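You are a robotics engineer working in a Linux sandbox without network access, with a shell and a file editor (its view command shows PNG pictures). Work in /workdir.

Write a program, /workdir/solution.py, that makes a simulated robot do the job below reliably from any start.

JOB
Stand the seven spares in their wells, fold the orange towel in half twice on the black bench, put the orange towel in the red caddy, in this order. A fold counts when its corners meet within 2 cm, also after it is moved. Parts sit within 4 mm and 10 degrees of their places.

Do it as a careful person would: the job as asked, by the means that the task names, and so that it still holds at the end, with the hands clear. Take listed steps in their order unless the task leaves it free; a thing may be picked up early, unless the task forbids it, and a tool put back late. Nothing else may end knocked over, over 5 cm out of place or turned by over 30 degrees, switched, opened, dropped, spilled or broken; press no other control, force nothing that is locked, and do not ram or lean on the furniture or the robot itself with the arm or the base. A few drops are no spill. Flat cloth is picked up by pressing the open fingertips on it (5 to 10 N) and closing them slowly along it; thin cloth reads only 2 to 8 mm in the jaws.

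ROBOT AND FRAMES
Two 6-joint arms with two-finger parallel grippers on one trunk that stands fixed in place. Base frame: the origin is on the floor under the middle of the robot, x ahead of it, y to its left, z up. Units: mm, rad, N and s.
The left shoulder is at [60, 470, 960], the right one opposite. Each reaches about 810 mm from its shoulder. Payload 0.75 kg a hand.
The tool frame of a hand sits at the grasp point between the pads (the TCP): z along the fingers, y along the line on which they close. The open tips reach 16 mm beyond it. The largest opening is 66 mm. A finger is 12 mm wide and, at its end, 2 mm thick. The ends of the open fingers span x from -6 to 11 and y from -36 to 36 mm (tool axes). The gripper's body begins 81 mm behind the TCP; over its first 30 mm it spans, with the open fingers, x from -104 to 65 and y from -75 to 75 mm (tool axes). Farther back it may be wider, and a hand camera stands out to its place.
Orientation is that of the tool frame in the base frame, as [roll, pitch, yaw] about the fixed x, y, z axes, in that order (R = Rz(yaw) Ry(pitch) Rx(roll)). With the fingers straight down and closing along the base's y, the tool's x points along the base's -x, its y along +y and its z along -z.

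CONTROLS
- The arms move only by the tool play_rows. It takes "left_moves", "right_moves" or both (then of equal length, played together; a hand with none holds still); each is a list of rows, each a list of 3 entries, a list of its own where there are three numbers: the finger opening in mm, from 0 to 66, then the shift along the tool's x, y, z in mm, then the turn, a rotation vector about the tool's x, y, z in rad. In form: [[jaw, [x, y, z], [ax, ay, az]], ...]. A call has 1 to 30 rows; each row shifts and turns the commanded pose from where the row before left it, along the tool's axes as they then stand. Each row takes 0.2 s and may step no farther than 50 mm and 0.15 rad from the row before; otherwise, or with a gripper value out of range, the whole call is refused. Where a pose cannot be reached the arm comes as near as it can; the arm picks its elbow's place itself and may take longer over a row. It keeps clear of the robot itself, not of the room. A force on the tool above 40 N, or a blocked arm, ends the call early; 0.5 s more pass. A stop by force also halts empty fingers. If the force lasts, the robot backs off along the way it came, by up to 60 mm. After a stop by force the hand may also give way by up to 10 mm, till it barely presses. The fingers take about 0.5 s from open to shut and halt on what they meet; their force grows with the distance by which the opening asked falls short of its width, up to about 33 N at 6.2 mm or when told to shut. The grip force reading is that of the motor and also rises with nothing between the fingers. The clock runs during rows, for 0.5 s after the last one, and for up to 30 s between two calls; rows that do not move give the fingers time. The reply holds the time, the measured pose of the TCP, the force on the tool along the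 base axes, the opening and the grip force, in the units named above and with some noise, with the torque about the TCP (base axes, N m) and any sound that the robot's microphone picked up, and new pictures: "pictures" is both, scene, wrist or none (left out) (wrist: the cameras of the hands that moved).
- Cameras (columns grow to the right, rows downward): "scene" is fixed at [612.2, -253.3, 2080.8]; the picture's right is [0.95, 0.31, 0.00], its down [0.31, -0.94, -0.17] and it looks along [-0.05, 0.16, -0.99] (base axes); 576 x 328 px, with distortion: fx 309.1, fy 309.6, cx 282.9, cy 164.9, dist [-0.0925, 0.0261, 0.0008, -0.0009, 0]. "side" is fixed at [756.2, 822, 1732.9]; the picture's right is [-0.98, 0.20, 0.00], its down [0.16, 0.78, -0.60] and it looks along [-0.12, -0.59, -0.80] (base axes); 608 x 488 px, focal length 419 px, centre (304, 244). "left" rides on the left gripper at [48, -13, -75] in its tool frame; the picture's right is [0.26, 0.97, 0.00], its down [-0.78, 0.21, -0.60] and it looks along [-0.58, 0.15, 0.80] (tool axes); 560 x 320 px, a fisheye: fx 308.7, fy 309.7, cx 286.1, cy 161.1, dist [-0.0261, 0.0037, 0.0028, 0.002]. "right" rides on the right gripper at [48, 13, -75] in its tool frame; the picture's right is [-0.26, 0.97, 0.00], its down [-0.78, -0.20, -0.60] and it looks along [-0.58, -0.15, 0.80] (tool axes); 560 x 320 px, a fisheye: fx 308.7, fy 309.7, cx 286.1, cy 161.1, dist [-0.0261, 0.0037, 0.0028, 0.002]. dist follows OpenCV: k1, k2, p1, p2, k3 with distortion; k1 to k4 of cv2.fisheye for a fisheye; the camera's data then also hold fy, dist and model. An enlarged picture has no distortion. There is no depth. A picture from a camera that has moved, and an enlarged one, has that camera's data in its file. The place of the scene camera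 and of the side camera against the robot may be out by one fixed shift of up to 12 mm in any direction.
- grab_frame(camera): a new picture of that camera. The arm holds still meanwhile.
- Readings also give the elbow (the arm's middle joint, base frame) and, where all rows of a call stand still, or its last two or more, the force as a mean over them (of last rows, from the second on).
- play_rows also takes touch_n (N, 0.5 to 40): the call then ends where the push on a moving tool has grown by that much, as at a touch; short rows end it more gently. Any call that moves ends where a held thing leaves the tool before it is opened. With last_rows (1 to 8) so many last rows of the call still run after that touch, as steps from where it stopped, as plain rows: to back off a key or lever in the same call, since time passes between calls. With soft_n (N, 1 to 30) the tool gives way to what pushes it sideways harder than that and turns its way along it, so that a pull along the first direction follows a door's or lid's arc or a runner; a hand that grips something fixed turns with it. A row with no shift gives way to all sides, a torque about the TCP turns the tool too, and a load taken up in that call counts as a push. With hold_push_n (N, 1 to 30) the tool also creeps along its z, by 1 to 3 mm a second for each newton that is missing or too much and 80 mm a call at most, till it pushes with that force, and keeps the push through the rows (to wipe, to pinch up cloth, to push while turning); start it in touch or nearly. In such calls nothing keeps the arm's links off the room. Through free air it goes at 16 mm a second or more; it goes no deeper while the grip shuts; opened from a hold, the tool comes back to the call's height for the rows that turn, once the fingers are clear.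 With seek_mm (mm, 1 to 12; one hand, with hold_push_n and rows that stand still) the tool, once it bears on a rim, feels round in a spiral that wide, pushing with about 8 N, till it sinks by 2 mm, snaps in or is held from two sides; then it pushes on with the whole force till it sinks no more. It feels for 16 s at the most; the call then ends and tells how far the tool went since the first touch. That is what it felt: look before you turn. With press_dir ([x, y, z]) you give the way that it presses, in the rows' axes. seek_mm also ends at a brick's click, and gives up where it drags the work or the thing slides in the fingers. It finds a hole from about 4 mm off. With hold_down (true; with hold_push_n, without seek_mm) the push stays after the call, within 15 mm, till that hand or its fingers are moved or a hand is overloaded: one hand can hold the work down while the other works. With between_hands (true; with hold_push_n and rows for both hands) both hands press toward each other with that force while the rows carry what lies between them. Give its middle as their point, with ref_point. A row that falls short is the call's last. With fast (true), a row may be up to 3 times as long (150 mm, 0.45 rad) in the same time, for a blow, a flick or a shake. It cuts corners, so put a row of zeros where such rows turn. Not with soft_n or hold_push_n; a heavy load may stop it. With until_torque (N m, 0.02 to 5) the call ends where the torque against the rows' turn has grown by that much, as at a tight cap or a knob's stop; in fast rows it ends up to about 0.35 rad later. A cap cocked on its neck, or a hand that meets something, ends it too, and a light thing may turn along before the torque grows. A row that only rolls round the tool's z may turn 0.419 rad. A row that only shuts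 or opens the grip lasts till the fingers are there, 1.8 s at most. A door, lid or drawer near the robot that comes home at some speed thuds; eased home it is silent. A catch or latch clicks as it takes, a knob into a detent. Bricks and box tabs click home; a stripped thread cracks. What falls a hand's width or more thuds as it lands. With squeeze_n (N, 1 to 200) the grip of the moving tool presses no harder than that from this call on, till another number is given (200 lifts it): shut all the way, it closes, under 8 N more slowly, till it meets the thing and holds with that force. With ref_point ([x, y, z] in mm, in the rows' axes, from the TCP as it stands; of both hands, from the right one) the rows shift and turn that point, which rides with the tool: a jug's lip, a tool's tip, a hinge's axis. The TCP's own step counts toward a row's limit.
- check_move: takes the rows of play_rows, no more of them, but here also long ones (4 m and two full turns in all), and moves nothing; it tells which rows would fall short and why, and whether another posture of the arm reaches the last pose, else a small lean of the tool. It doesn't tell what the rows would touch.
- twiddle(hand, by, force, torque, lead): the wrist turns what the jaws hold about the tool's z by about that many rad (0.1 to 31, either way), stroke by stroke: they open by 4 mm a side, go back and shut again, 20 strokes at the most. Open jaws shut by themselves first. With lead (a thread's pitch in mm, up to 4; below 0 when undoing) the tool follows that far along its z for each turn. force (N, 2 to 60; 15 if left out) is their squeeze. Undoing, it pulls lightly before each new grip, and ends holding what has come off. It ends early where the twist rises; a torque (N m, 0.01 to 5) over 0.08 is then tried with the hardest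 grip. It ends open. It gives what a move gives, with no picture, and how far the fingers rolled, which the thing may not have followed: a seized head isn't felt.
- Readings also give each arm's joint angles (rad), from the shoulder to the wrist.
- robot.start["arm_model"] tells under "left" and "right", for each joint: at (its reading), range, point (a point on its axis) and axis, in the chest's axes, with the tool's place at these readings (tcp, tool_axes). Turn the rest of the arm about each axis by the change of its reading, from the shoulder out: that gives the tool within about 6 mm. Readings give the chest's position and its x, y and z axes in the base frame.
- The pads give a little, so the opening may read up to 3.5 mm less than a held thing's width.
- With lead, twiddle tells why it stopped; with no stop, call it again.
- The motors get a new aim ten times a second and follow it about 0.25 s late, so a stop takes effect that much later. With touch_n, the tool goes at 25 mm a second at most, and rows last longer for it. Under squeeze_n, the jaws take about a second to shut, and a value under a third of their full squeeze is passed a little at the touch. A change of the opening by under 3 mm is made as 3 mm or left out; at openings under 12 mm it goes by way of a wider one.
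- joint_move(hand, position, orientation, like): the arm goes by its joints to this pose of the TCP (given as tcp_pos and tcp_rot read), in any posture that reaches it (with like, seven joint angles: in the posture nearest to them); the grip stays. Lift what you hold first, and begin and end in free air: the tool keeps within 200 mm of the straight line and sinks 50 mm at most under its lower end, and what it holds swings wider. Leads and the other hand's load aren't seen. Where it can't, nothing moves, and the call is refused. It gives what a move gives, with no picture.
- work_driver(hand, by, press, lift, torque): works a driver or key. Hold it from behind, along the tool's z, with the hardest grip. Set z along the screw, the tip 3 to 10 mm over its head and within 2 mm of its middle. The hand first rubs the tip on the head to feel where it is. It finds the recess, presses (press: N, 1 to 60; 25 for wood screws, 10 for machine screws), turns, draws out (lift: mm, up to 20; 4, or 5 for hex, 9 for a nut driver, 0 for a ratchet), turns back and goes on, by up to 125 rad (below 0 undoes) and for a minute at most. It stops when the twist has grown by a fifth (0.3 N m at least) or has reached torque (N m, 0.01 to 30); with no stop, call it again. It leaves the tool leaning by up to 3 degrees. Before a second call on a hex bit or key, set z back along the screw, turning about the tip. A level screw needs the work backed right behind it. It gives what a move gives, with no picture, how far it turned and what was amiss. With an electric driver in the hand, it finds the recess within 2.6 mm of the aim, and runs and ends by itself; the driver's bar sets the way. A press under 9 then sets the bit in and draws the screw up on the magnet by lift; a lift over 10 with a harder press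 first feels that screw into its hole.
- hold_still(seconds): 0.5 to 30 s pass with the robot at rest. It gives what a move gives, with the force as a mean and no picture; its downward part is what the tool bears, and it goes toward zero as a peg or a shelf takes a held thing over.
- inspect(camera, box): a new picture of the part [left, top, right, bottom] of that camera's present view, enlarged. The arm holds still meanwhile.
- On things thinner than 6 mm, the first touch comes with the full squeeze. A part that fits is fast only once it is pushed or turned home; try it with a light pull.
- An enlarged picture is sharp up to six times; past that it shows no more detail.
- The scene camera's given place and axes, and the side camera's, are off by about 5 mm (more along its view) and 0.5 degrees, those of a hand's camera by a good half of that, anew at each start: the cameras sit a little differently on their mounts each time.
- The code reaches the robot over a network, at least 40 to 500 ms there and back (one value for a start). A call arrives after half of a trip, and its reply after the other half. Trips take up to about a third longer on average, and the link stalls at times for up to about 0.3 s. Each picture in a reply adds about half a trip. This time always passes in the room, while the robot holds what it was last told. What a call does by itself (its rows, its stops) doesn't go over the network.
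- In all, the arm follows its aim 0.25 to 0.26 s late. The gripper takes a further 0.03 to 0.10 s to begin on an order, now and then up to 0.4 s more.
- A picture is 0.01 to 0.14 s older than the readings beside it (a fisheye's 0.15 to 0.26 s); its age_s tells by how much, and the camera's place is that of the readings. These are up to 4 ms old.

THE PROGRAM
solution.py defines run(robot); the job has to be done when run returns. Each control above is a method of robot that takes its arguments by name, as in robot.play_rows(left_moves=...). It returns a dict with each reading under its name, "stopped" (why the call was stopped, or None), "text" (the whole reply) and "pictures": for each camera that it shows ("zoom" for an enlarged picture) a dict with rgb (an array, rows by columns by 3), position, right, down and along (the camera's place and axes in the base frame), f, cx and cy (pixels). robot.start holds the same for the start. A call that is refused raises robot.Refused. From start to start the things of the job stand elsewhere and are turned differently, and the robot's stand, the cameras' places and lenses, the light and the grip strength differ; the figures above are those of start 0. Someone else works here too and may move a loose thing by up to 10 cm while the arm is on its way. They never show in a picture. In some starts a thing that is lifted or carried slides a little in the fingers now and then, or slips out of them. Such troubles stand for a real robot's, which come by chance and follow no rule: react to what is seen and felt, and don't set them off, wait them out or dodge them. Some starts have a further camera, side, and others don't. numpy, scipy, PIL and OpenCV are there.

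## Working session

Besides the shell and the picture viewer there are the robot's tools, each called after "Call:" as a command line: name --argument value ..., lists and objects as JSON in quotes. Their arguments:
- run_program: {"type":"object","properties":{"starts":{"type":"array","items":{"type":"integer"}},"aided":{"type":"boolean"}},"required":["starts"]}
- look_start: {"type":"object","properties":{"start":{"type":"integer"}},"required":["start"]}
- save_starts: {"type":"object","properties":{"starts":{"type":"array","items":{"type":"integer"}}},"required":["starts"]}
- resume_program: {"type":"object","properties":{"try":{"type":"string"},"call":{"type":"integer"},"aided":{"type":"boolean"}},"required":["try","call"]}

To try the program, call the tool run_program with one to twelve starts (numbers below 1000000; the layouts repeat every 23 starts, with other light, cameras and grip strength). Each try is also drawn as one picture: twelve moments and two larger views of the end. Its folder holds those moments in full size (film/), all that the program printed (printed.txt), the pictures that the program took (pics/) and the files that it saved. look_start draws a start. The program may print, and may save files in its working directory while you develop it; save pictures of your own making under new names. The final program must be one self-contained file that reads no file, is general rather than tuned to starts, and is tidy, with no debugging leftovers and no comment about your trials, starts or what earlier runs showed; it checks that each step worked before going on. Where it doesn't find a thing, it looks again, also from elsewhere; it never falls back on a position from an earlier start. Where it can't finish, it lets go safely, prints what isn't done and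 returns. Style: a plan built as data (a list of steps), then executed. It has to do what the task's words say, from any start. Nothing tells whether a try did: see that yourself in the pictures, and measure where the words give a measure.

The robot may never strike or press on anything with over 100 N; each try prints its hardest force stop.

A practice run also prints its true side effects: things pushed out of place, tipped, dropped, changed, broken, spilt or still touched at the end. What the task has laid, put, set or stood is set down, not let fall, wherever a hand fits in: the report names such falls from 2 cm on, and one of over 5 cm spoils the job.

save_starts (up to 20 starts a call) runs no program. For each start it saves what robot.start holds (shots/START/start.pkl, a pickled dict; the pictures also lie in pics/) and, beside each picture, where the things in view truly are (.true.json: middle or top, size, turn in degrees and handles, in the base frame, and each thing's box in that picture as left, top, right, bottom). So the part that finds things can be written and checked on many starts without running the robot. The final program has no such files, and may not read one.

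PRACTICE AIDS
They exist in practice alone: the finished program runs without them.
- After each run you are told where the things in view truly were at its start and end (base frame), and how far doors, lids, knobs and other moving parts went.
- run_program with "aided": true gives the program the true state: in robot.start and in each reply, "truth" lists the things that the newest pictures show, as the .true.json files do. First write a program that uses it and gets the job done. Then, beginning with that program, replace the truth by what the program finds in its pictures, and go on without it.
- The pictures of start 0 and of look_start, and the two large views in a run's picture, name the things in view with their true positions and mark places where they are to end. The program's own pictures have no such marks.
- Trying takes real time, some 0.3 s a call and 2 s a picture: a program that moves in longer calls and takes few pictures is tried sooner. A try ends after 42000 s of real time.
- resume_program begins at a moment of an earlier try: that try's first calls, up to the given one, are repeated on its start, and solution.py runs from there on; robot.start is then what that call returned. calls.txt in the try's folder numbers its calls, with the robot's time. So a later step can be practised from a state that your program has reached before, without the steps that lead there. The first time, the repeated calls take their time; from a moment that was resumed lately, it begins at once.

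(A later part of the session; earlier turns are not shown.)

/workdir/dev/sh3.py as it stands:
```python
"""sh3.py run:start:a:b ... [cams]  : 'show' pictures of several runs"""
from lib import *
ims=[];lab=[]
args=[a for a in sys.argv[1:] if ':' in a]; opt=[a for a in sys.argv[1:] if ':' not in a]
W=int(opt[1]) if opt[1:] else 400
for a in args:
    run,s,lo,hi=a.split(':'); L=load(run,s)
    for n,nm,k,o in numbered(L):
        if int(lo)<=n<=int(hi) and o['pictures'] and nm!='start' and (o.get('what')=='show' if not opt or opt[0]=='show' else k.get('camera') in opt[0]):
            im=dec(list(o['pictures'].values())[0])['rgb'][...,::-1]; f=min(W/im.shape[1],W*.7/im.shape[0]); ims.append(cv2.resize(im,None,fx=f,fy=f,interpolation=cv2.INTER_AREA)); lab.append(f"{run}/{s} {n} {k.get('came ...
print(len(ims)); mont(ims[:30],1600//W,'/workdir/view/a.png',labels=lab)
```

```bash
cd /workdir && cat src/00_head.py src/10_geometry.py src/38_cloth.py src/70_rig.py src/80_scene.py
```

```text
import collections
import contextlib
import copy
import functools
import itertools
import math
import re

import cv2
import numpy as np
from scipy import ndimage
from scipy.linalg import block_diag
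from scipy.optimize import least_squares, linear_sum_assignment
from scipy.spatial.transform import Rotation

# ---------------------------------------------------------------- geometry

UP = np.array([0.0, 0.0, 1.0])


def turn(vector):
    """Rotation matrix of a rotation vector."""
    return cv2.Rodrigues(np.asarray(vector, float))[0]


def turn_of(matrix):
    """Rotation vector of a rotation matrix."""
    return Rotation.from_matrix(matrix).as_rotvec()


def about_z(angle):
    c, s = math.cos(angle), math.sin(angle)
    return np.array([[c, -s, 0.0], [s, c, 0.0], [0.0, 0.0, 1.0]])


def unit(v):
    v = np.asarray(v, float)
    return v / (np.linalg.norm(v, axis=-1, keepdims=True) + 1e-12)


def length(v):
    return float(np.linalg.norm(v))


def wrap(angle, period=2 * math.pi):
    return (angle + period / 2) % period - period / 2


def heading(v):
    return math.atan2(v[1], v[0])


def level(angle):
    """Horizontal unit vector with this heading."""
    return np.array([math.cos(angle), math.sin(angle), 0.0])


def at_height(point, z):
    return np.array([point[0], point[1], z], float)


class Pose:
    """A rigid transform: position p in mm and rotation matrix R."""

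    def __init__(self, p=(0, 0, 0), R=None):
        self.p = np.array(p, float)
        self.R = np.eye(3) if R is None else np.array(R, float)

    def __mul__(self, other):
        return Pose(self.R @ other.p + self.p, self.R @ other.R)

    def __call__(self, points):
        return np.asarray(points, float) @ self.R.T + self.p

    def inverse(self):
        return Pose(-self.R.T @ self.p, self.R.T)

    def shifted(self, by):
        return Pose(self.p + by, self.R)

    def nudged(self, six):
        """Shifted by six[:3] and turned about its own origin by six[3:], in the outer axes."""
        return Pose(self.p + six[:3], turn(six[3:]) @ self.R)

    def minus(self, other):
        """The nudge that takes the other pose to this one."""
        return np.concatenate([self.p - other.p, turn_of(self.R @ other.R.T)])

    def toward(self, other, part):
        return self.nudged(other.minus(self) * part)


class View:
    """A picture with its lens and the pose of its camera."""

    def __init__(self, picture):
        self.rgb = np.ascontiguousarray(picture["rgb"])
        axes = np.column_stack([picture["right"], picture["down"], picture["along"]])
        self.pose = Pose(picture["position"], Rotation.from_matrix(axes).as_matrix())
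        self.focal = np.array([picture["f"], picture.get("fy", picture["f"])], float)
        self.centre = np.array([picture["cx"], picture["cy"]], float) - 0.5
        self.model = picture.get("model")
        self.dist = np.array(picture.get("dist", np.zeros(5)), float)
        self.size = np.array(self.rgb.shape[1::-1])
        self.known = {}

    def lens(self, local):
        """Pixels of points given in the camera's axes."""
        x, y, z = np.moveaxis(np.asarray(local, float), -1, 0)
        k = self.dist
        if self.model == "fisheye":
            r = np.hypot(x, y) + 1e-9
            angle = np.arctan2(r, z)
            a2 = np.minimum(angle, 1.6) ** 2
            scale = angle * (1 + a2 * (k[0] + a2 * (k[1] + a2 * (k[2] + a2 * k[3])))) / r
            u, v = x * scale, y * scale
        else:
            z = np.maximum(z, 1e-3)
            u, v = x / z, y / z
            if self.model:
                r2 = np.minimum(u * u + v * v, 4.0)
                scale = 1 + r2 * (k[0] + r2 * (k[1] + r2 * k[4]))
                u, v = (u * scale + 2 * k[2] * u * v + k[3] * (r2 + 2 * u * u),
                        v * scale + k[2] * (r2 + 2 * v * v) + 2 * k[3] * u * v)
        return np.stack([u, v], -1) * self.focal + self.centre

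    def pixels(self, points):
        return self.lens((np.asarray(points, float) - self.pose.p) @ self.pose.R)

    def rays(self, pixels):
        flat = ((np.asarray(pixels, float) - self.centre) / self.focal).reshape(-1, 1, 2)
        if self.model == "fisheye":
            flat = cv2.fisheye.undistortPoints(flat, np.eye(3), self.dist[:4])
        elif self.model:
            flat = cv2.undistortPoints(flat, np.eye(3), self.dist)
        local = np.column_stack([flat.reshape(-1, 2), np.ones(len(flat))])
        return unit(local @ self.pose.R.T).reshape(np.shape(pixels)[:-1] + (3,))

    def on_plane(self, pixels, z):
        """Where the rays through these pixels meet the level plane at height z."""
        rays = self.rays(pixels)
        return self.pose.p + rays * ((z - self.pose.p[2]) / rays[..., 2:])

    def holds(self, pixels, margin=0):
        return np.all((pixels >= margin) & (pixels <= self.size - 1 - margin), axis=-1)


def per_view(function):
    """Keeps with a picture what the function makes of it."""
    @functools.wraps(function)
    def remembered(view, *arguments):
        key = (function.__name__, *arguments)
        if key not in view.known:
            view.known[key] = function(view, *arguments)
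        return view.known[key]
    return remembered


def stitched(views):
    """One picture out of several enlarged ones from a camera that stands still."""
    whole = copy.copy(views[0])
    whole.focal = np.mean([view.focal for view in views], axis=0)
    corners = np.array([(corner - view.centre) / view.focal for view in views for corner in (0, view.size - 1)])
    whole.centre = -corners.min(axis=0) * whole.focal
    whole.size = np.ceil(np.ptp(corners, axis=0) * whole.focal).astype(int)
    total = np.zeros((*whole.size[::-1], 4), np.float32)
    for view in views:
        scale = whole.focal / view.focal
        weight = np.outer(*[np.minimum(np.arange(n), np.arange(n)[::-1]) for n in view.size[::-1]]) ** 2.0
        layer = np.dstack([view.rgb * weight[..., None], weight]).astype(np.float32)
        total += cv2.warpAffine(layer, np.column_stack([np.diag(scale), whole.centre - scale * view.centre]),
                                tuple(whole.size.tolist()))
    covered = total[..., 3:] > 0
    whole.rgb = np.where(covered, total[..., :3] / np.maximum(total[..., 3:], 1e-9), 0).round().astype(np.uint8)
    whole.hidden = cv2.dilate((~covered).astype(np.uint8), np.ones((13, 13)))
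    return whole


def sample(image, pixels):
    """Bilinear samples of an image at a 2-D array of pixels."""
    pixels = np.asarray(pixels, np.float32)
    return cv2.remap(image, pixels[..., 0], pixels[..., 1], cv2.INTER_LINEAR, borderMode=cv2.BORDER_REPLICATE)


# ---------------------------------------------------------------- the bench and the towel in pictures

BENCH_SIZE = np.array([680.0, 1180.0])
CLOTH = 4.0  # what a layer adds to the height


class Plan:
    """A level grid of points, to see a picture as if from straight above."""

    def __init__(self, frame, half, step):
        self.frame, self.step, self.low = frame, step, -np.array(half, float)
        x, y = np.meshgrid(*[np.arange(-h, h + step / 2, step) for h in half])
        self.points = frame(np.dstack([x, y, 0 * x]))

    def of(self, view, image):
        pixels = view.pixels(self.points)
        return (sample(image, pixels).T * in_sight(view, pixels, 1).T).T

    def place(self, cells):
        cells = np.reshape(cells, (-1, 2))
        return self.frame(np.column_stack([cells * self.step + self.low, np.zeros(len(cells))]))

    def at(self, image, points):
        return sample(image, (self.frame.inverse()(points)[None, :, :2] - self.low) / self.step)[0]

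    def disc(self, radius):
        size = 2 * int(radius / self.step) + 1
        return cv2.getStructuringElement(cv2.MORPH_ELLIPSE, (size, size))


class Outline:
    """Four corners, counterclockwise from the near right one; the long sides are the near and the far one."""

    def __init__(self, corners):
        self.corners = np.array(corners, float)
        self.middle = self.corners.mean(axis=0)
        a, b, c, d = self.corners
        self.along = unit(c + d - a - b)
        self.across = np.cross(self.along, UP)
        self.length = float((c + d - a - b) @ self.along / 2)
        self.widths = np.array([b - a, c - d]) @ self.across

    @classmethod
    def rectangle(cls, frame, size):
        return cls(frame(np.column_stack([-CORNER_SIGNS * size / 2, np.zeros(4)])))

    @classmethod
    def around(cls, points, away):
        """The least rectangle round the points, with its near side opposite to the direction away."""
        middle, sides, angle = cv2.minAreaRect(points[:, :2].astype(np.float32))
        across = level(math.radians(angle + 90 * (sides[0] > sides[1])))
        frame = Pose(at_height(middle, points[0, 2]), about_z(heading(across * np.sign(across @ away))))
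        return cls.rectangle(frame, sorted(sides))

    def sides(self):
        return zip(self.corners, np.roll(self.corners, -1, axis=0))

    def depth(self, points):
        """How far inside the points lie; negative outside."""
        inward = np.cross(UP, unit(np.roll(self.corners, -1, axis=0) - self.corners))
        return np.min(np.asarray(points) @ inward.T - np.sum(self.corners * inward, axis=1), axis=-1)


def largest_blob(mask):
    _, labels, stats, _ = cv2.connectedComponentsWithStats(mask.astype(np.uint8), connectivity=4)
    return labels == 1 + (np.argmax(stats[1:, cv2.CC_STAT_AREA]) if len(stats) > 1 else 0)


@per_view
def exposure(view):
    """The picture's red and green, as parts of the most that it shows of each."""
    return view.rgb[..., :2] / np.maximum(np.percentile(view.rgb[::3, ::3, :2], 99.8, axis=(0, 1)), 210).astype(np.float32)


@per_view
def orangeness(view):
    """How much of each pixel is the towel's orange, which glare makes a pale yellow, from 0 to 1."""
    r, g, b = np.moveaxis(balanced(view) + 0.12, -1, 0)
    hue, glaring = (g - b) / np.maximum(r - b, 1e-3), exposure(view) > 0.92
    return (ramp((g - b) / g * (1 + 0.6 * glaring.all(axis=2)), 0.06, 0.2) * ramp(hue, 0.22, 0.34)
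            * np.maximum(ramp(hue, 0.9, 0.75), glaring[..., 0]))


@per_view
def clothness(view):
    """How much of each pixel is the towel, be it orange, or white by a stripe or by glare."""
    return np.maximum(orangeness(view), ramp(exposure(view).min(axis=2), 0.78, 0.9))


def spot_bench(view, caddy):
    """The bench's top: the rectangle of its size, with the caddy on it, whose sides lie best on edges."""
    light = np.log(view.rgb.mean(axis=2, dtype=np.float32) + 20)
    best = (-np.inf, None)
    for angle in np.radians(np.arange(-25, 25.1, 0.5)):
        plan = Plan(caddy * Pose(R=about_z(angle)), BENCH_SIZE - CADDY_HALF, 5.0)
        picture, total, middle = plan.of(view, light), 0, []
        for flat, size, low in zip((picture, picture.T), BENCH_SIZE, plan.low):
            steps = np.clip((flat[:, 2:] - flat[:, :-2]) * (flat[:, 2:] * flat[:, :-2] > 0), -0.2, 0.2).sum(axis=0)
            span = int(size / plan.step)
            score = steps[:-span] - 0.5 * ndimage.minimum_filter1d(steps, 7)[span:]
            total += score.max()
            middle.append(low + (np.argmax(score) + 1) * plan.step + size / 2)
        best = max(best, (total, plan.frame * Pose([*middle, 0])), key=lambda b: b[0])
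    return Outline.rectangle(best[1], BENCH_SIZE)


def cloth_side(view, start, end, thickness, reach):
    """The towel's border near the line from start to end, with the cloth to its left: its two ends, or None."""
    along, middle = unit(end - start), (start + end) / 2
    outward = np.cross(along, UP)
    height = thickness if (view.pose.p - middle) @ outward < 0 else min(thickness / 3, 5)
    plan = Plan(Pose(middle + UP * height, about_z(heading(outward))), (reach + 4, length(end - start) / 2), 0.5)
    sums = np.cumsum(cv2.blur(plan.of(view, 2 * clothness(view) - 1), (1, 5))[::4], axis=1)
    step = (2 * sums[:, 8:-8] - sums[:, :-16] - sums[:, 16:]) / 16
    clear = step.max(axis=1) > 0.62
    stations, offsets = np.linspace(0, 1, len(step))[clear], np.argmax(step, axis=1)[clear] * 0.5 - reach
    if clear.mean() < 0.25:
        return None
    line = np.array([0, np.median(offsets)])
    for width in (8, 4, 2, 2):
        line = np.polyfit(stations, offsets, 1, w=1 / (1 + ((offsets - np.polyval(line, stations)) / width) ** 2))
    return start + outward * line[1], end + outward * line.sum()


def crossing(first, second):
    (a, b), (c, d) = first, second
    return a + (b - a) * np.cross(c - a, d - c)[2] / np.cross(b - a, d - c)[2]


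def spot_towel(view, bench):
    """The outline of the towel, open or folded, in an overview; None if there is none."""
    plan = Plan(Pose(bench.middle + 5 * UP, about_z(heading(bench.across))), BENCH_SIZE / 2 + 20, 2.0)
    orange, cloth = (cv2.medianBlur((plan.of(view, image * (balanced(view)[..., 0] > 1.15)) > 0.5).astype(np.uint8), 5)
                     for image in (orangeness(view), clothness(view)))
    solid = cv2.morphologyEx(cloth & cv2.dilate(orange, plan.disc(24)), cv2.MORPH_CLOSE, plan.disc(16))
    body = largest_blob(cv2.morphologyEx(solid, cv2.MORPH_OPEN, plan.disc(40)))
    if not body.any() or not solid[body].all():
        return None
    rough = Outline.around(plan.place(np.argwhere(body)[:, ::-1]) - 5 * UP, bench.across + 0.3 * bench.along)
    outline = rough
    for reach in (45, 12):
        sides = [(a + 10 * unit(b - a), b - 10 * unit(b - a)) for a, b in outline.sides()]
        sides = [cloth_side(view, *side, 4e5 / (rough.length * rough.widths[0]), reach) or side for side in sides]
        outline = Outline([crossing(sides[i - 1], sides[i]) for i in range(4)])
    inside, cloth = outline.depth(plan.points) * view.holds(view.pixels(plan.points), 4), largest_blob(solid)
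    outline.misfit = float(np.sum(cloth & (inside < -6)) + np.sum(~cloth & (inside > 6))) * plan.step ** 2
    return outline


def border_and_stripe(view, corner, inward, aside, thickness):
    """How far inward from a corner of the outline the cloth begins, and how far the top layer's first stripe lies."""
    depths = np.arange(-30, 120, 0.5)
    grid = corner + depths[:, None] * inward + np.arange(14, 38, 2)[:, None, None] * aside
    orange = np.median(sample(orangeness(view), view.pixels(grid + UP * 0.6 * thickness)), axis=0)
    pale = np.median(sample(view.rgb[..., 2], view.pixels(grid + UP * 1.2 * thickness)), axis=0)
    border = depths[np.argmin(np.cumsum(orange - 0.5)[depths < 30])]
    band = -ndimage.gaussian_filter1d(pale, 18, order=2) * (np.abs(depths - border - 65) < 35)
    return float(border), float(depths[np.argmax(band)])


def roughness(view, towel, points):
    """How much the shading tells of wrinkles round these points of the open towel."""
    plan = Plan(Pose(towel.middle + 4 * UP, about_z(heading(towel.across))), (150, 225), 2.0)
    plain = cv2.erode((plan.of(view, orangeness(view)) > 0.9).astype(np.float32), plan.disc(6))
    light = plan.of(view, np.log(view.rgb[..., :2].mean(axis=2, dtype=np.float32) + 10))
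< truncated lines 350-502 >
...       excess = length(wrist[:2]) - math.sqrt((self.link.span - 10) ** 2 - wrist[2] ** 2)
        return pose.shifted(-max(excess, 0) * unit(at_height(wrist, 0)))

    def rest_pose(self):
        """Folded over the robot's own stand, out of the overhead camera's way."""
        return self.from_polar([-math.copysign(1.45, self.link.shoulder[1]), 230, self.link.shoulder[2] + 70, 0, 0, 0])


class Rig:
    """The robot's controls, in calibrated terms."""

    def __init__(self, robot):
        self.robot, start = robot, robot.start
        links = {hand: Linkage(start["arm_model"][hand], start["chest position"]) for hand in HANDS}
        self.survey = Survey(links)
        self.arms = [Arm(hand, links[hand], self.survey) for hand in HANDS]
        self.lenses = {name: View(picture) for name, picture in start["pictures"].items()}
        self.read(start)
        for arm in self.arms:
            arm.forget_aim()
            arm.mount = arm.read_pose.inverse() * self.lenses[arm.name].pose

    def read(self, reply):
        self.reply = reply
        for arm in self.arms:
            arm.read(reply)

    def play(self, commands, jaws=None, **options):
        """Plays lists of joint commands, one list per arm, with a list of openings for all."""
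        first, count = 0, len(next(iter(commands.values())))
        jaws = [None] * count if jaws is None else jaws
        while first < count:
            part = slice(first, first + 30)
            moves = {arm.name + "_moves": list(map(arm.row, joints[part], jaws[part])) for arm, joints in commands.items()}
            self.read(self.robot.play_rows(**moves, **options))
            stopped = self.reply["stopped"]
            if "hold_push_n" not in options and any(length(arm.goal.p - arm.pose.p) > 50 for arm in commands):
                stopped = stopped or "the arm did not follow"
            if stopped:
                note("STOPPED", stopped[:90], [arm.width for arm in commands])
            for arm in commands:
                if stopped or "out of reach" in self.reply["text"]:
                    arm.forget_aim()
                elif "hold_push_n" in options:
                    arm.forget_depth(arm.aim.R @ options.get("press_dir", UP))
            for arm in commands:
                if arm.least_width and arm.width < arm.least_width:
                    arm.least_width = None
                    raise Mishap(f"the {arm.name} hand lost its hold")
            if stopped and "held thing" not in stopped:
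                raise Mishap(stopped)
            first += int(re.search(r"row (\d+)", stopped + " row 30")[1]) if stopped else 30

    def follow(self, paths, speed=200.0, rest=1, touching=False, **options):
        """Moves arms together along paths, each a function from 0..1 to true poses, easing in and out."""
        marks = np.linspace(0, 1, 41)
        cost = np.full(40, 1e-6)
        for path in paths.values():
            poses = [path(s) for s in marks]
            steps = np.array([b.minus(a) for a, b in zip(poses, poses[1:])])
            cost = np.maximum.reduce([cost, np.linalg.norm(steps[:, :3], axis=1) / (0.2 * speed),
                                      np.linalg.norm(steps[:, 3:], axis=1) / min(0.125, speed / 1000)])
        total = np.append(0, np.cumsum(cost))
        count = int(math.ceil(total[-1])) + 2
        pace = np.minimum(1, np.minimum(np.arange(count) + 1, count - np.arange(count)) / 3)
        stations = np.interp(np.cumsum(pace) / pace.sum() * total[-1], total, marks)
        commands = {}
        for arm, path in paths.items():
            before, commands[arm] = arm.command(path(0)), []
            for s in stations:
                q = arm.command(path(s))
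                slack = arm.stiction(q)
                arm.trim, before = np.clip(arm.trim + 300 * slack * (q - before), -slack, slack), q
                commands[arm].append(q + arm.trim)
            commands[arm] += commands[arm][-1:] * rest
        self.play(commands, **options)
        if not touching:
            for arm in paths:
                arm.learn_aim()

    def line(self, arm, pose, speed=120.0, **options):
        self.follow({arm: arm.line_to(pose)}, speed, **options)

    def lines(self, routes, speed=90.0, **options):
        self.follow({arm: arm.line_to(*poses) for arm, poses in routes.items()}, speed, **options)

    def swing(self, arm, pose, speed=210.0, **options):
        self.follow({arm: arm.swing_to(pose)}, speed, **options)

    def settle(self, goals, within=1.5, tries=4):
        """Corrects the commands till each arm stands at its goal."""
        for _ in range(tries):
            errors = {arm: goal.minus(arm.pose) for arm, goal in goals.items()}
            paths = {arm: arm.line_to(arm.goal.nudged(0.8 * error)) for arm, error in errors.items()
                     if length(error * [1, 1, 0.5, 40, 40, 40]) > within}
            if not paths:
                return
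            self.follow(paths, 60.0)

    def grip(self, arms, jaw, rows=3, **options):
        self.play({arm: [None] * rows for arm in arms}, [jaw] * rows, **options)

    def press(self, arm, force, rows):
        """Lets the hand creep straight down till it pushes with this force."""
        self.play({arm: [None] * rows}, **arm.bearing_down(force))

    def park(self, *arms):
        """Draws arms up and in, then round to their rest."""
        paths = {}
        for arm in arms:
            rest = arm.rest_pose()
            if length(arm.pose.p - rest.p) > 40:
                paths[arm] = arm.swing_to(arm.from_polar([arm.polar(arm.goal)[0], *arm.polar(rest)[1:]]), rest)
        if paths:
            self.follow(paths, 210.0, rest=0)

    def calibrated(self, view, arm):
        """Gives a picture its camera's true pose and, for a hand's camera, the fingers' shade."""
        view.source = (arm.name, arm.q, arm.mount) if arm else ("scene", None, self.lenses["scene"].pose)
        self.survey.refresh(view)
        if arm:
            view.hidden = finger_shade(view, arm.pose.inverse() * view.pose, arm.width, 2.5)
        return view

    def look(self, arm=None):
        """A new picture from an arm's camera, or from the overhead one."""
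        name = arm.name if arm else "scene"
        reply = self.robot.grab_frame(camera=name)
        return self.with_pose(View(reply["pictures"][name]), arm)

    def with_pose(self, view, arm):
        if arm:
            arm.q = arm.link.inverse(view.pose * arm.mount.inverse())
        return self.calibrated(view, arm)

    def enlarged(self, middle, half, arm=None):
        name = arm.name if arm else "scene"
        size = self.lenses[name].size
        middle = np.clip(middle, 0, size)
        box = np.concatenate([np.maximum(middle - half, 0), np.minimum(middle + half, size)])
        reply = self.robot.inspect(camera=name, box=[int(round(v)) for v in box])
        return self.with_pose(View(reply["pictures"]["zoom"]), arm)

    def lens(self, arm=None):
        """A camera's whole view from where it now stands, to reckon with; its picture is an old one."""
        return self.calibrated(copy.copy(self.lenses[arm.name if arm else "scene"]), arm)

    def zoom(self, points, arm=None, margin=15.0):
        """An enlarged picture that takes in these points."""
        wide = self.lens(arm)
        pixels = wide.pixels(np.atleast_2d(points))
        pad = margin * wide.focal[0] / length(np.mean(np.atleast_2d(points), axis=0) - wide.pose.p)
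        half = np.maximum(np.ptp(pixels, axis=0) / 2 + pad, wide.size / 12)
        return self.enlarged((pixels.min(axis=0) + pixels.max(axis=0)) / 2, half, arm)

    def overview(self, points):
        """A sharp overhead picture of these points, stitched from enlarged tiles."""
        wide = self.lens()
        pixels = np.clip(wide.pixels(points), 0, wide.size)
        half, rim = wide.size / [12, 8.6], 5
        counts = np.ceil((np.ptp(pixels, axis=0) + 1) / (2 * (half - rim)))
        low = (pixels.min(axis=0) + pixels.max(axis=0)) / 2 - counts * (half - rim)
        tiles = np.unique((pixels - low) // (2 * (half - rim)), axis=0)
        return stitched([self.enlarged(low + (2 * tile + 1) * (half - rim), half) for tile in tiles])


# ---------------------------------------------------------------- the workplace

class Workplace:
    """What is known of the bench and the things on it."""

    def __init__(self, robot):
        self.rig = Rig(robot)
        self.survey, self.arms = self.rig.survey, self.rig.arms
        self.caddy_key = self.top = self.towel = self.roughness = None
        self.spares, self.seated, self.handled = {}, set(), set()
        self.misses, self.bad_spots = [], []
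        self.hop = self.held = None
        self.attempt, self.dice = 0, np.random.default_rng(0)
        self.hem = self.lower_end = None  # from the top layer's end to its stripe; where the lower layers end

    @property
    def bench(self):
        return self.survey.bench

    @property
    def caddy(self):
        return self.survey.landmark(self.caddy_key)

    def dither(self, size):
        """Nothing at a step's first try, and something of about this size at later ones, so that they differ."""
        return self.dice.uniform(-size, size) * min(self.attempt, 3)


def caddy_corners(pose):
    return pose(np.column_stack([CORNER_SIGNS * CADDY_HALF, np.full(4, CADDY_RIM / 2)]))


def find_caddy(work):
    """Finds the caddy, and by it the bench's height, from overhead."""
    rig = work.rig
    for _ in range(3):
        rig.park(*rig.arms)
        for rough in spot_caddy(rig.look())[:3]:
            view = rig.zoom(caddy_corners(rough), margin=30)
            ray = np.append(unit(rough.p - view.pose.p), np.zeros(3))
            fit = fit_caddy(view, rough, np.column_stack([loose(6, 6, 0, 0.01, 0.03), 40 * ray]))
            if fit.score > 0.45 - 0.02 * len(work.seated):
                work.caddy_key = work.survey.new_landmark(fit.pose)
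                work.survey.add(work.caddy_key, fit)
                return
    raise Unfinished("the red caddy was not found")


def check_caddy(work):
    """Looks from overhead whether the caddy is still in its place, and finds it anew if not."""
    work.rig.park(*work.rig.arms)
    fit = Fit(work.rig.zoom(caddy_corners(work.caddy), margin=30), caddy_edges, work.caddy, loose(3, 3, spin=0.01))
    if fit.score < 0.25 or fit.strain > 1.5:
        note("caddy moved", fit.score, fit.strain)
        find_caddy(work)


def find_bench(work):
    """Finds the bench's top, which arms reach it, and the towel on it."""
    work.top = spot_bench(work.rig.look(), work.caddy)
    work.arms = [arm for arm in work.rig.arms if work.top.depth(arm.link.shoulder) > -600]
    find_towel(work)


def find_towel(work):
    """Finds the towel's outline from overhead, and how wrinkled it is where."""
    rig = work.rig
    for _ in range(3):
        rig.park(*rig.arms)
        work.top = Outline([at_height(corner, work.bench) for corner in work.top.corners])
        rough = spot_towel(rig.look(), work.top)
        if rough:
            view = rig.zoom(rough.corners, margin=60)
            work.towel = towel = spot_towel(view, work.top) or rough
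            work.roughness = lambda points: roughness(view, towel, points)
            tag(what="towel", corners=towel.corners)
            note("towel", towel.corners[:, :2].ravel(), towel.length, towel.widths, towel.misfit)
            return view
    raise Unfinished("the orange towel was not found")


def sight_caddy(work, view):
    """Fits the caddy in a picture and, where that works, improves the calibration by it."""
    fit = fit_caddy(view, work.caddy, work.survey.freedom(view, work.caddy.p, work.caddy_key))
    good = fit.score > 0.45 and fit.share > 0.12 and fit.strain < 6
    note("caddy", view.source[0], fit.score, fit.share, fit.strain, good)
    if good:
        work.survey.add(work.caddy_key, fit)
    return good


def aimed(arm, eye, target, roll=0.0):
    """The tool pose that puts the hand's camera at eye with the target showing between the fingertips."""
    sight = arm.mount.R @ unit([0.0, -0.2, 1.0])
    wanted = unit(target - eye)
    R = hand_axes(heading(wanted))
    axis = np.cross(R @ sight, wanted)
    R = turn(wanted * roll) @ turn(unit(axis) * math.asin(length(axis))) @ R
    return Pose(eye - R @ arm.mount.p, R)


def calibration_pose(work, arm, target, steepest):
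    """The reachable view of a target that tells most about the arm, or else the one that looks down most steeply."""
    survey, bearing = work.survey, heading(target - arm.link.shoulder)
    best = (-np.inf, None)
    for swing, radius, height, roll in itertools.product(
            (-0.9, -0.45, 0, 0.45, 0.9), (220, 330, 440, 540), (230, 320, 410), (-0.7, 0, 0.7)):
        eye = at_height(arm.link.shoulder + radius * level(bearing + swing), work.bench + height)
        pose = aimed(arm, eye, target, roll)
        steepness = height / length(target - eye)
        if arm.ease(pose) < 0.1 or steepness < 0.38 or not in_free_air(work, arm, pose):
            continue
        slope = survey.slope((arm.name, arm.link.inverse(pose), arm.mount), eye)[:, :survey.blocks["mount", "scene"].start]
        spread = slope @ survey.spread[:slope.shape[1], :slope.shape[1]] @ slope.T
        gain = np.linalg.slogdet(spread + survey.JITTER)[1] - length(target - eye) / 500
        best = max(best, (min(steepness, 0.85) - abs(roll) - abs(swing) if steepest else gain, pose), key=lambda b: b[0])
    return best[1]


def in_free_air(work, arm, pose):
    """Whether a hand at this pose is well clear of the bench's things, the robot's stand and the other arm's rest."""
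    others = [other.rest_pose().p for other in work.rig.arms if other is not arm]
    over_stand = pose.p[0] < 260 and abs(pose.p[1]) < 700
    return (pose.p[2] > work.bench + (200 if over_stand else 145) and length((pose.p - others[0])[:2]) > 330
            and length((pose.p - arm.link.shoulder)[:2]) > 200)


def calibrate(work, arm, count=6):
    """Looks at the caddy from several sides to learn the arm's joint offsets and its camera's mount."""
    rig, views, good = work.rig, [], 0
    while good < count and len(views) < count + 4:
        target = work.caddy([0, 60 - 7 * len(views), RACK_TOP])
        with contextlib.suppress(Mishap):
            rig.swing(arm, calibration_pose(work, arm, target, steepest=not views), rest=2)
        far = length(arm.pose.p - target) > 400
        views.append(rig.zoom(caddy_corners(work.caddy), arm, 40 if good else 90) if far else rig.look(arm))
        good += sight_caddy(work, views[-1])
    if sum(sight_caddy(work, work.survey.withdraw(view)) for view in views) < 4:
        raise Mishap(f"the {arm.name} hand's camera can't make out the caddy")


def calibrate_arms(work):
    check_caddy(work)
    for arm in sorted(work.arms, key=lambda arm: arm.radius(work.caddy.p)):
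        calibrate(work, arm)
        work.rig.park(arm)
```

```bash
cd /workdir && ls runs/062_start127 runs/062_start127/film | head -40; tail -12 runs/062_start127/notes.txt | cut -c1-140; cd dev && python3 sh3.py 062:127:95:200 show 520
```

```text
runs/062_start127:
calls.txt
ck544.pkl
ck570.pkl
ck594.pkl
film
film.png
log.pkl
notes.txt
pics
printed.txt
solution.py

runs/062_start127/film:
00_795s.png
01_799s.png
02_863s.png
03_864s.png
04_911s.png
05_911s.png
06_931s.png
07_950s.png
08_951s.png
09_1003s.png
10_1012s.png
11_1013s.png
[606] dragged 3
[607] clamped [-1.6  1.4 -1.1] 8.60
[608] true in tool ((31 -12 3) (29 -16 8) (36 8 -9) (36 -4 -21)) 8.60
[613] true in tool ((29 -13 3) (25 -17 6) (27 12 -7) (32 -5 -21)) 8.20
[617] true in tool ((30 -14 4) (27 -18 6) (27 12 -8) (33 -6 -22)) 8.60
[620] true in tool ((29 -16 19) (26 -22 25) (30 -9 0) (30 -25 -7)) 44.10
[626] towel [ 492.2 -502.   481.  -369.2  277.8 -390.5  304.3 -500.9] 195.82 [133.2 111.7] 3144.00
[626] TRUE ((305 -386 11) (302 -388 6) (297 -388 26) (285 -388 11)) 0.26 gaps (4 12 5 20 8 17)
[626] MISHAP put the towel in the caddy the towel doesn't lie folded in the caddy
[631] towel [ 492.3 -502.   480.9 -369.2  277.8 -390.5  304.3 -500.8] 195.81 [133.2 111.5] 3116.00
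[631] TRUE ((305 -386 11) (302 -388 6) (297 -388 26) (285 -388 11)) 0.26 gaps (4 12 5 20 8 17)
[631] UNFINISHED the towel isn't folded
8
```

View /workdir/view/a.png

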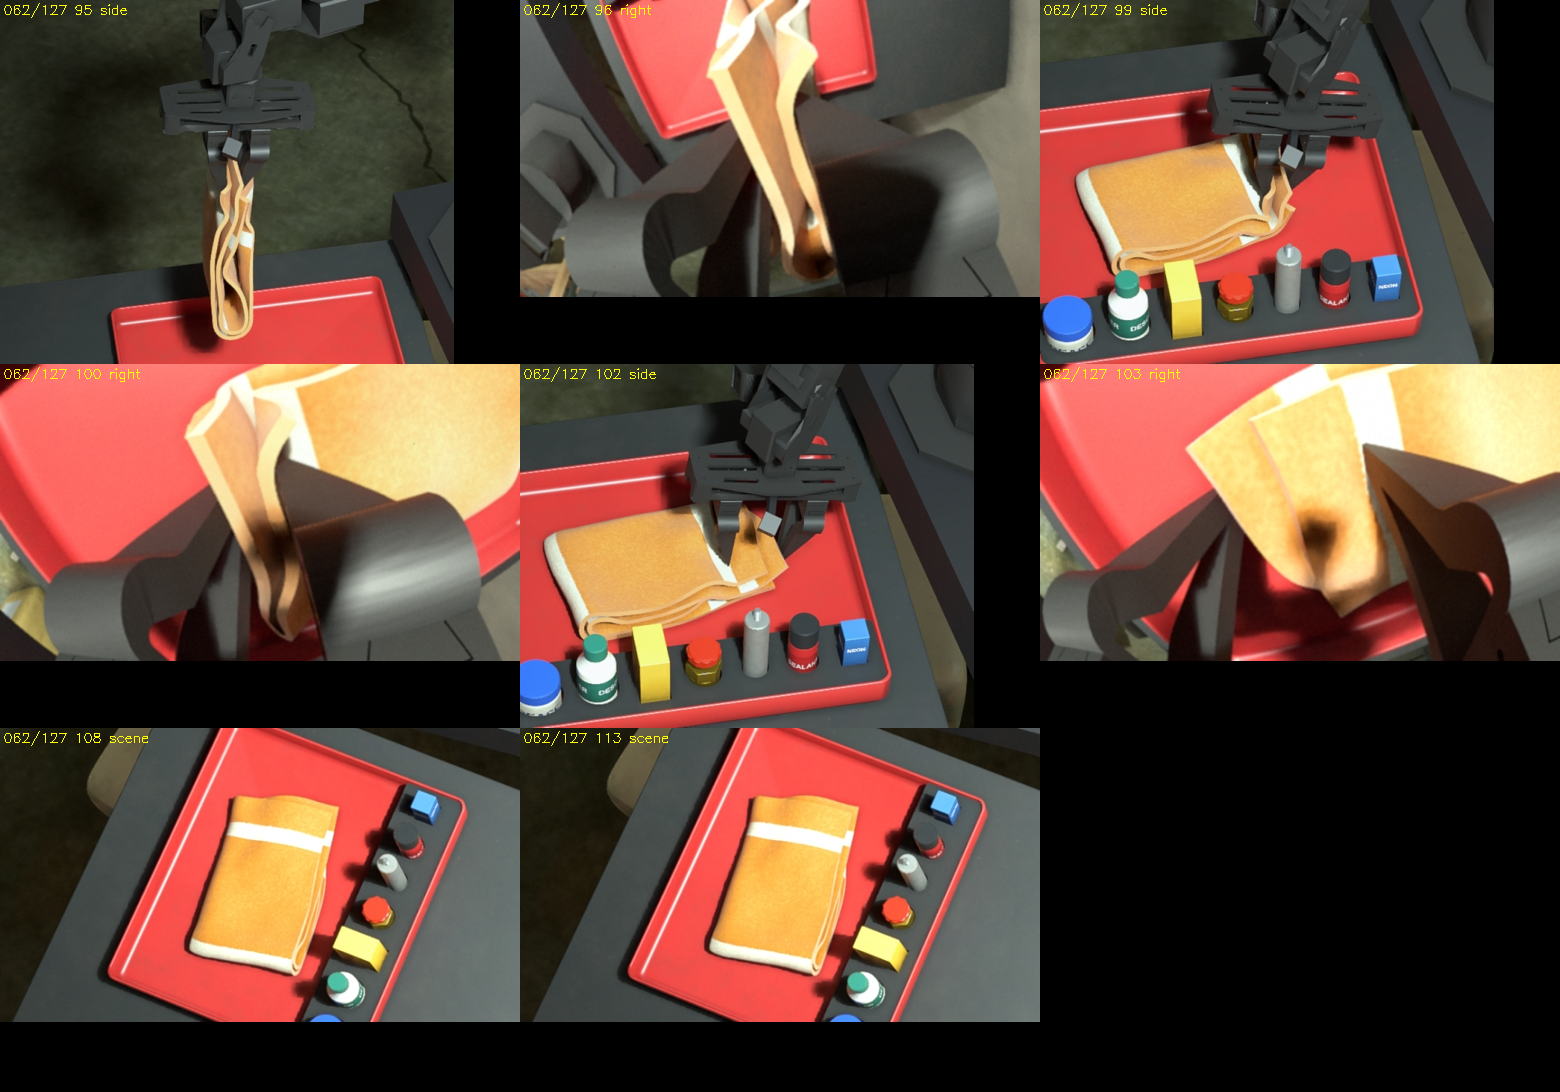

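```bash
cd /workdir && grep -E "scoop|entered|end " runs/062_start127/notes.txt | cut -c1-140; cd dev && python3 sh3.py 062:127:70:94 "scene right side" 400
```

```text
[523] end left [287.3 204.  528.  194.3] [-1.8 -1.   1.1  0.3]
[526] end right [ 257.7 -197.2  513.5 -208.4] [0.5 0.7 0.3 1.7]
[548] end left [359.9 218.1 492.5 206.2] [ 5.3 -2.2  9.9 -3.3]
[552] scoop down [ 0.1  0.9 -2.3]
[553] entered [0.1 0.5 0.8]
[554] scoop in [-2.1  2.5  2.2]
[560] end scene [322.4  26.3 449.4  -0.7] [-10.    7.2 -17.7  -9.7]
[574] end right [319.6   4.4 451.2   4.6] [ 3.1  2.9  1.2 24.9]
[585] end right [318.    6.7 450.7   2.8] [ 1.9  1.9  1.  20.3]
[599] end right [318.4   8.4 450.    0.5] [ 2.4  2.9 -2.2 -0. ]
[603] scoop down [ 2.3  1.6 -3.9]
[604] entered [ 4.9 -4.7 -0.7]
[605] scoop in [-2.9 -0.7  0.4]
11
```

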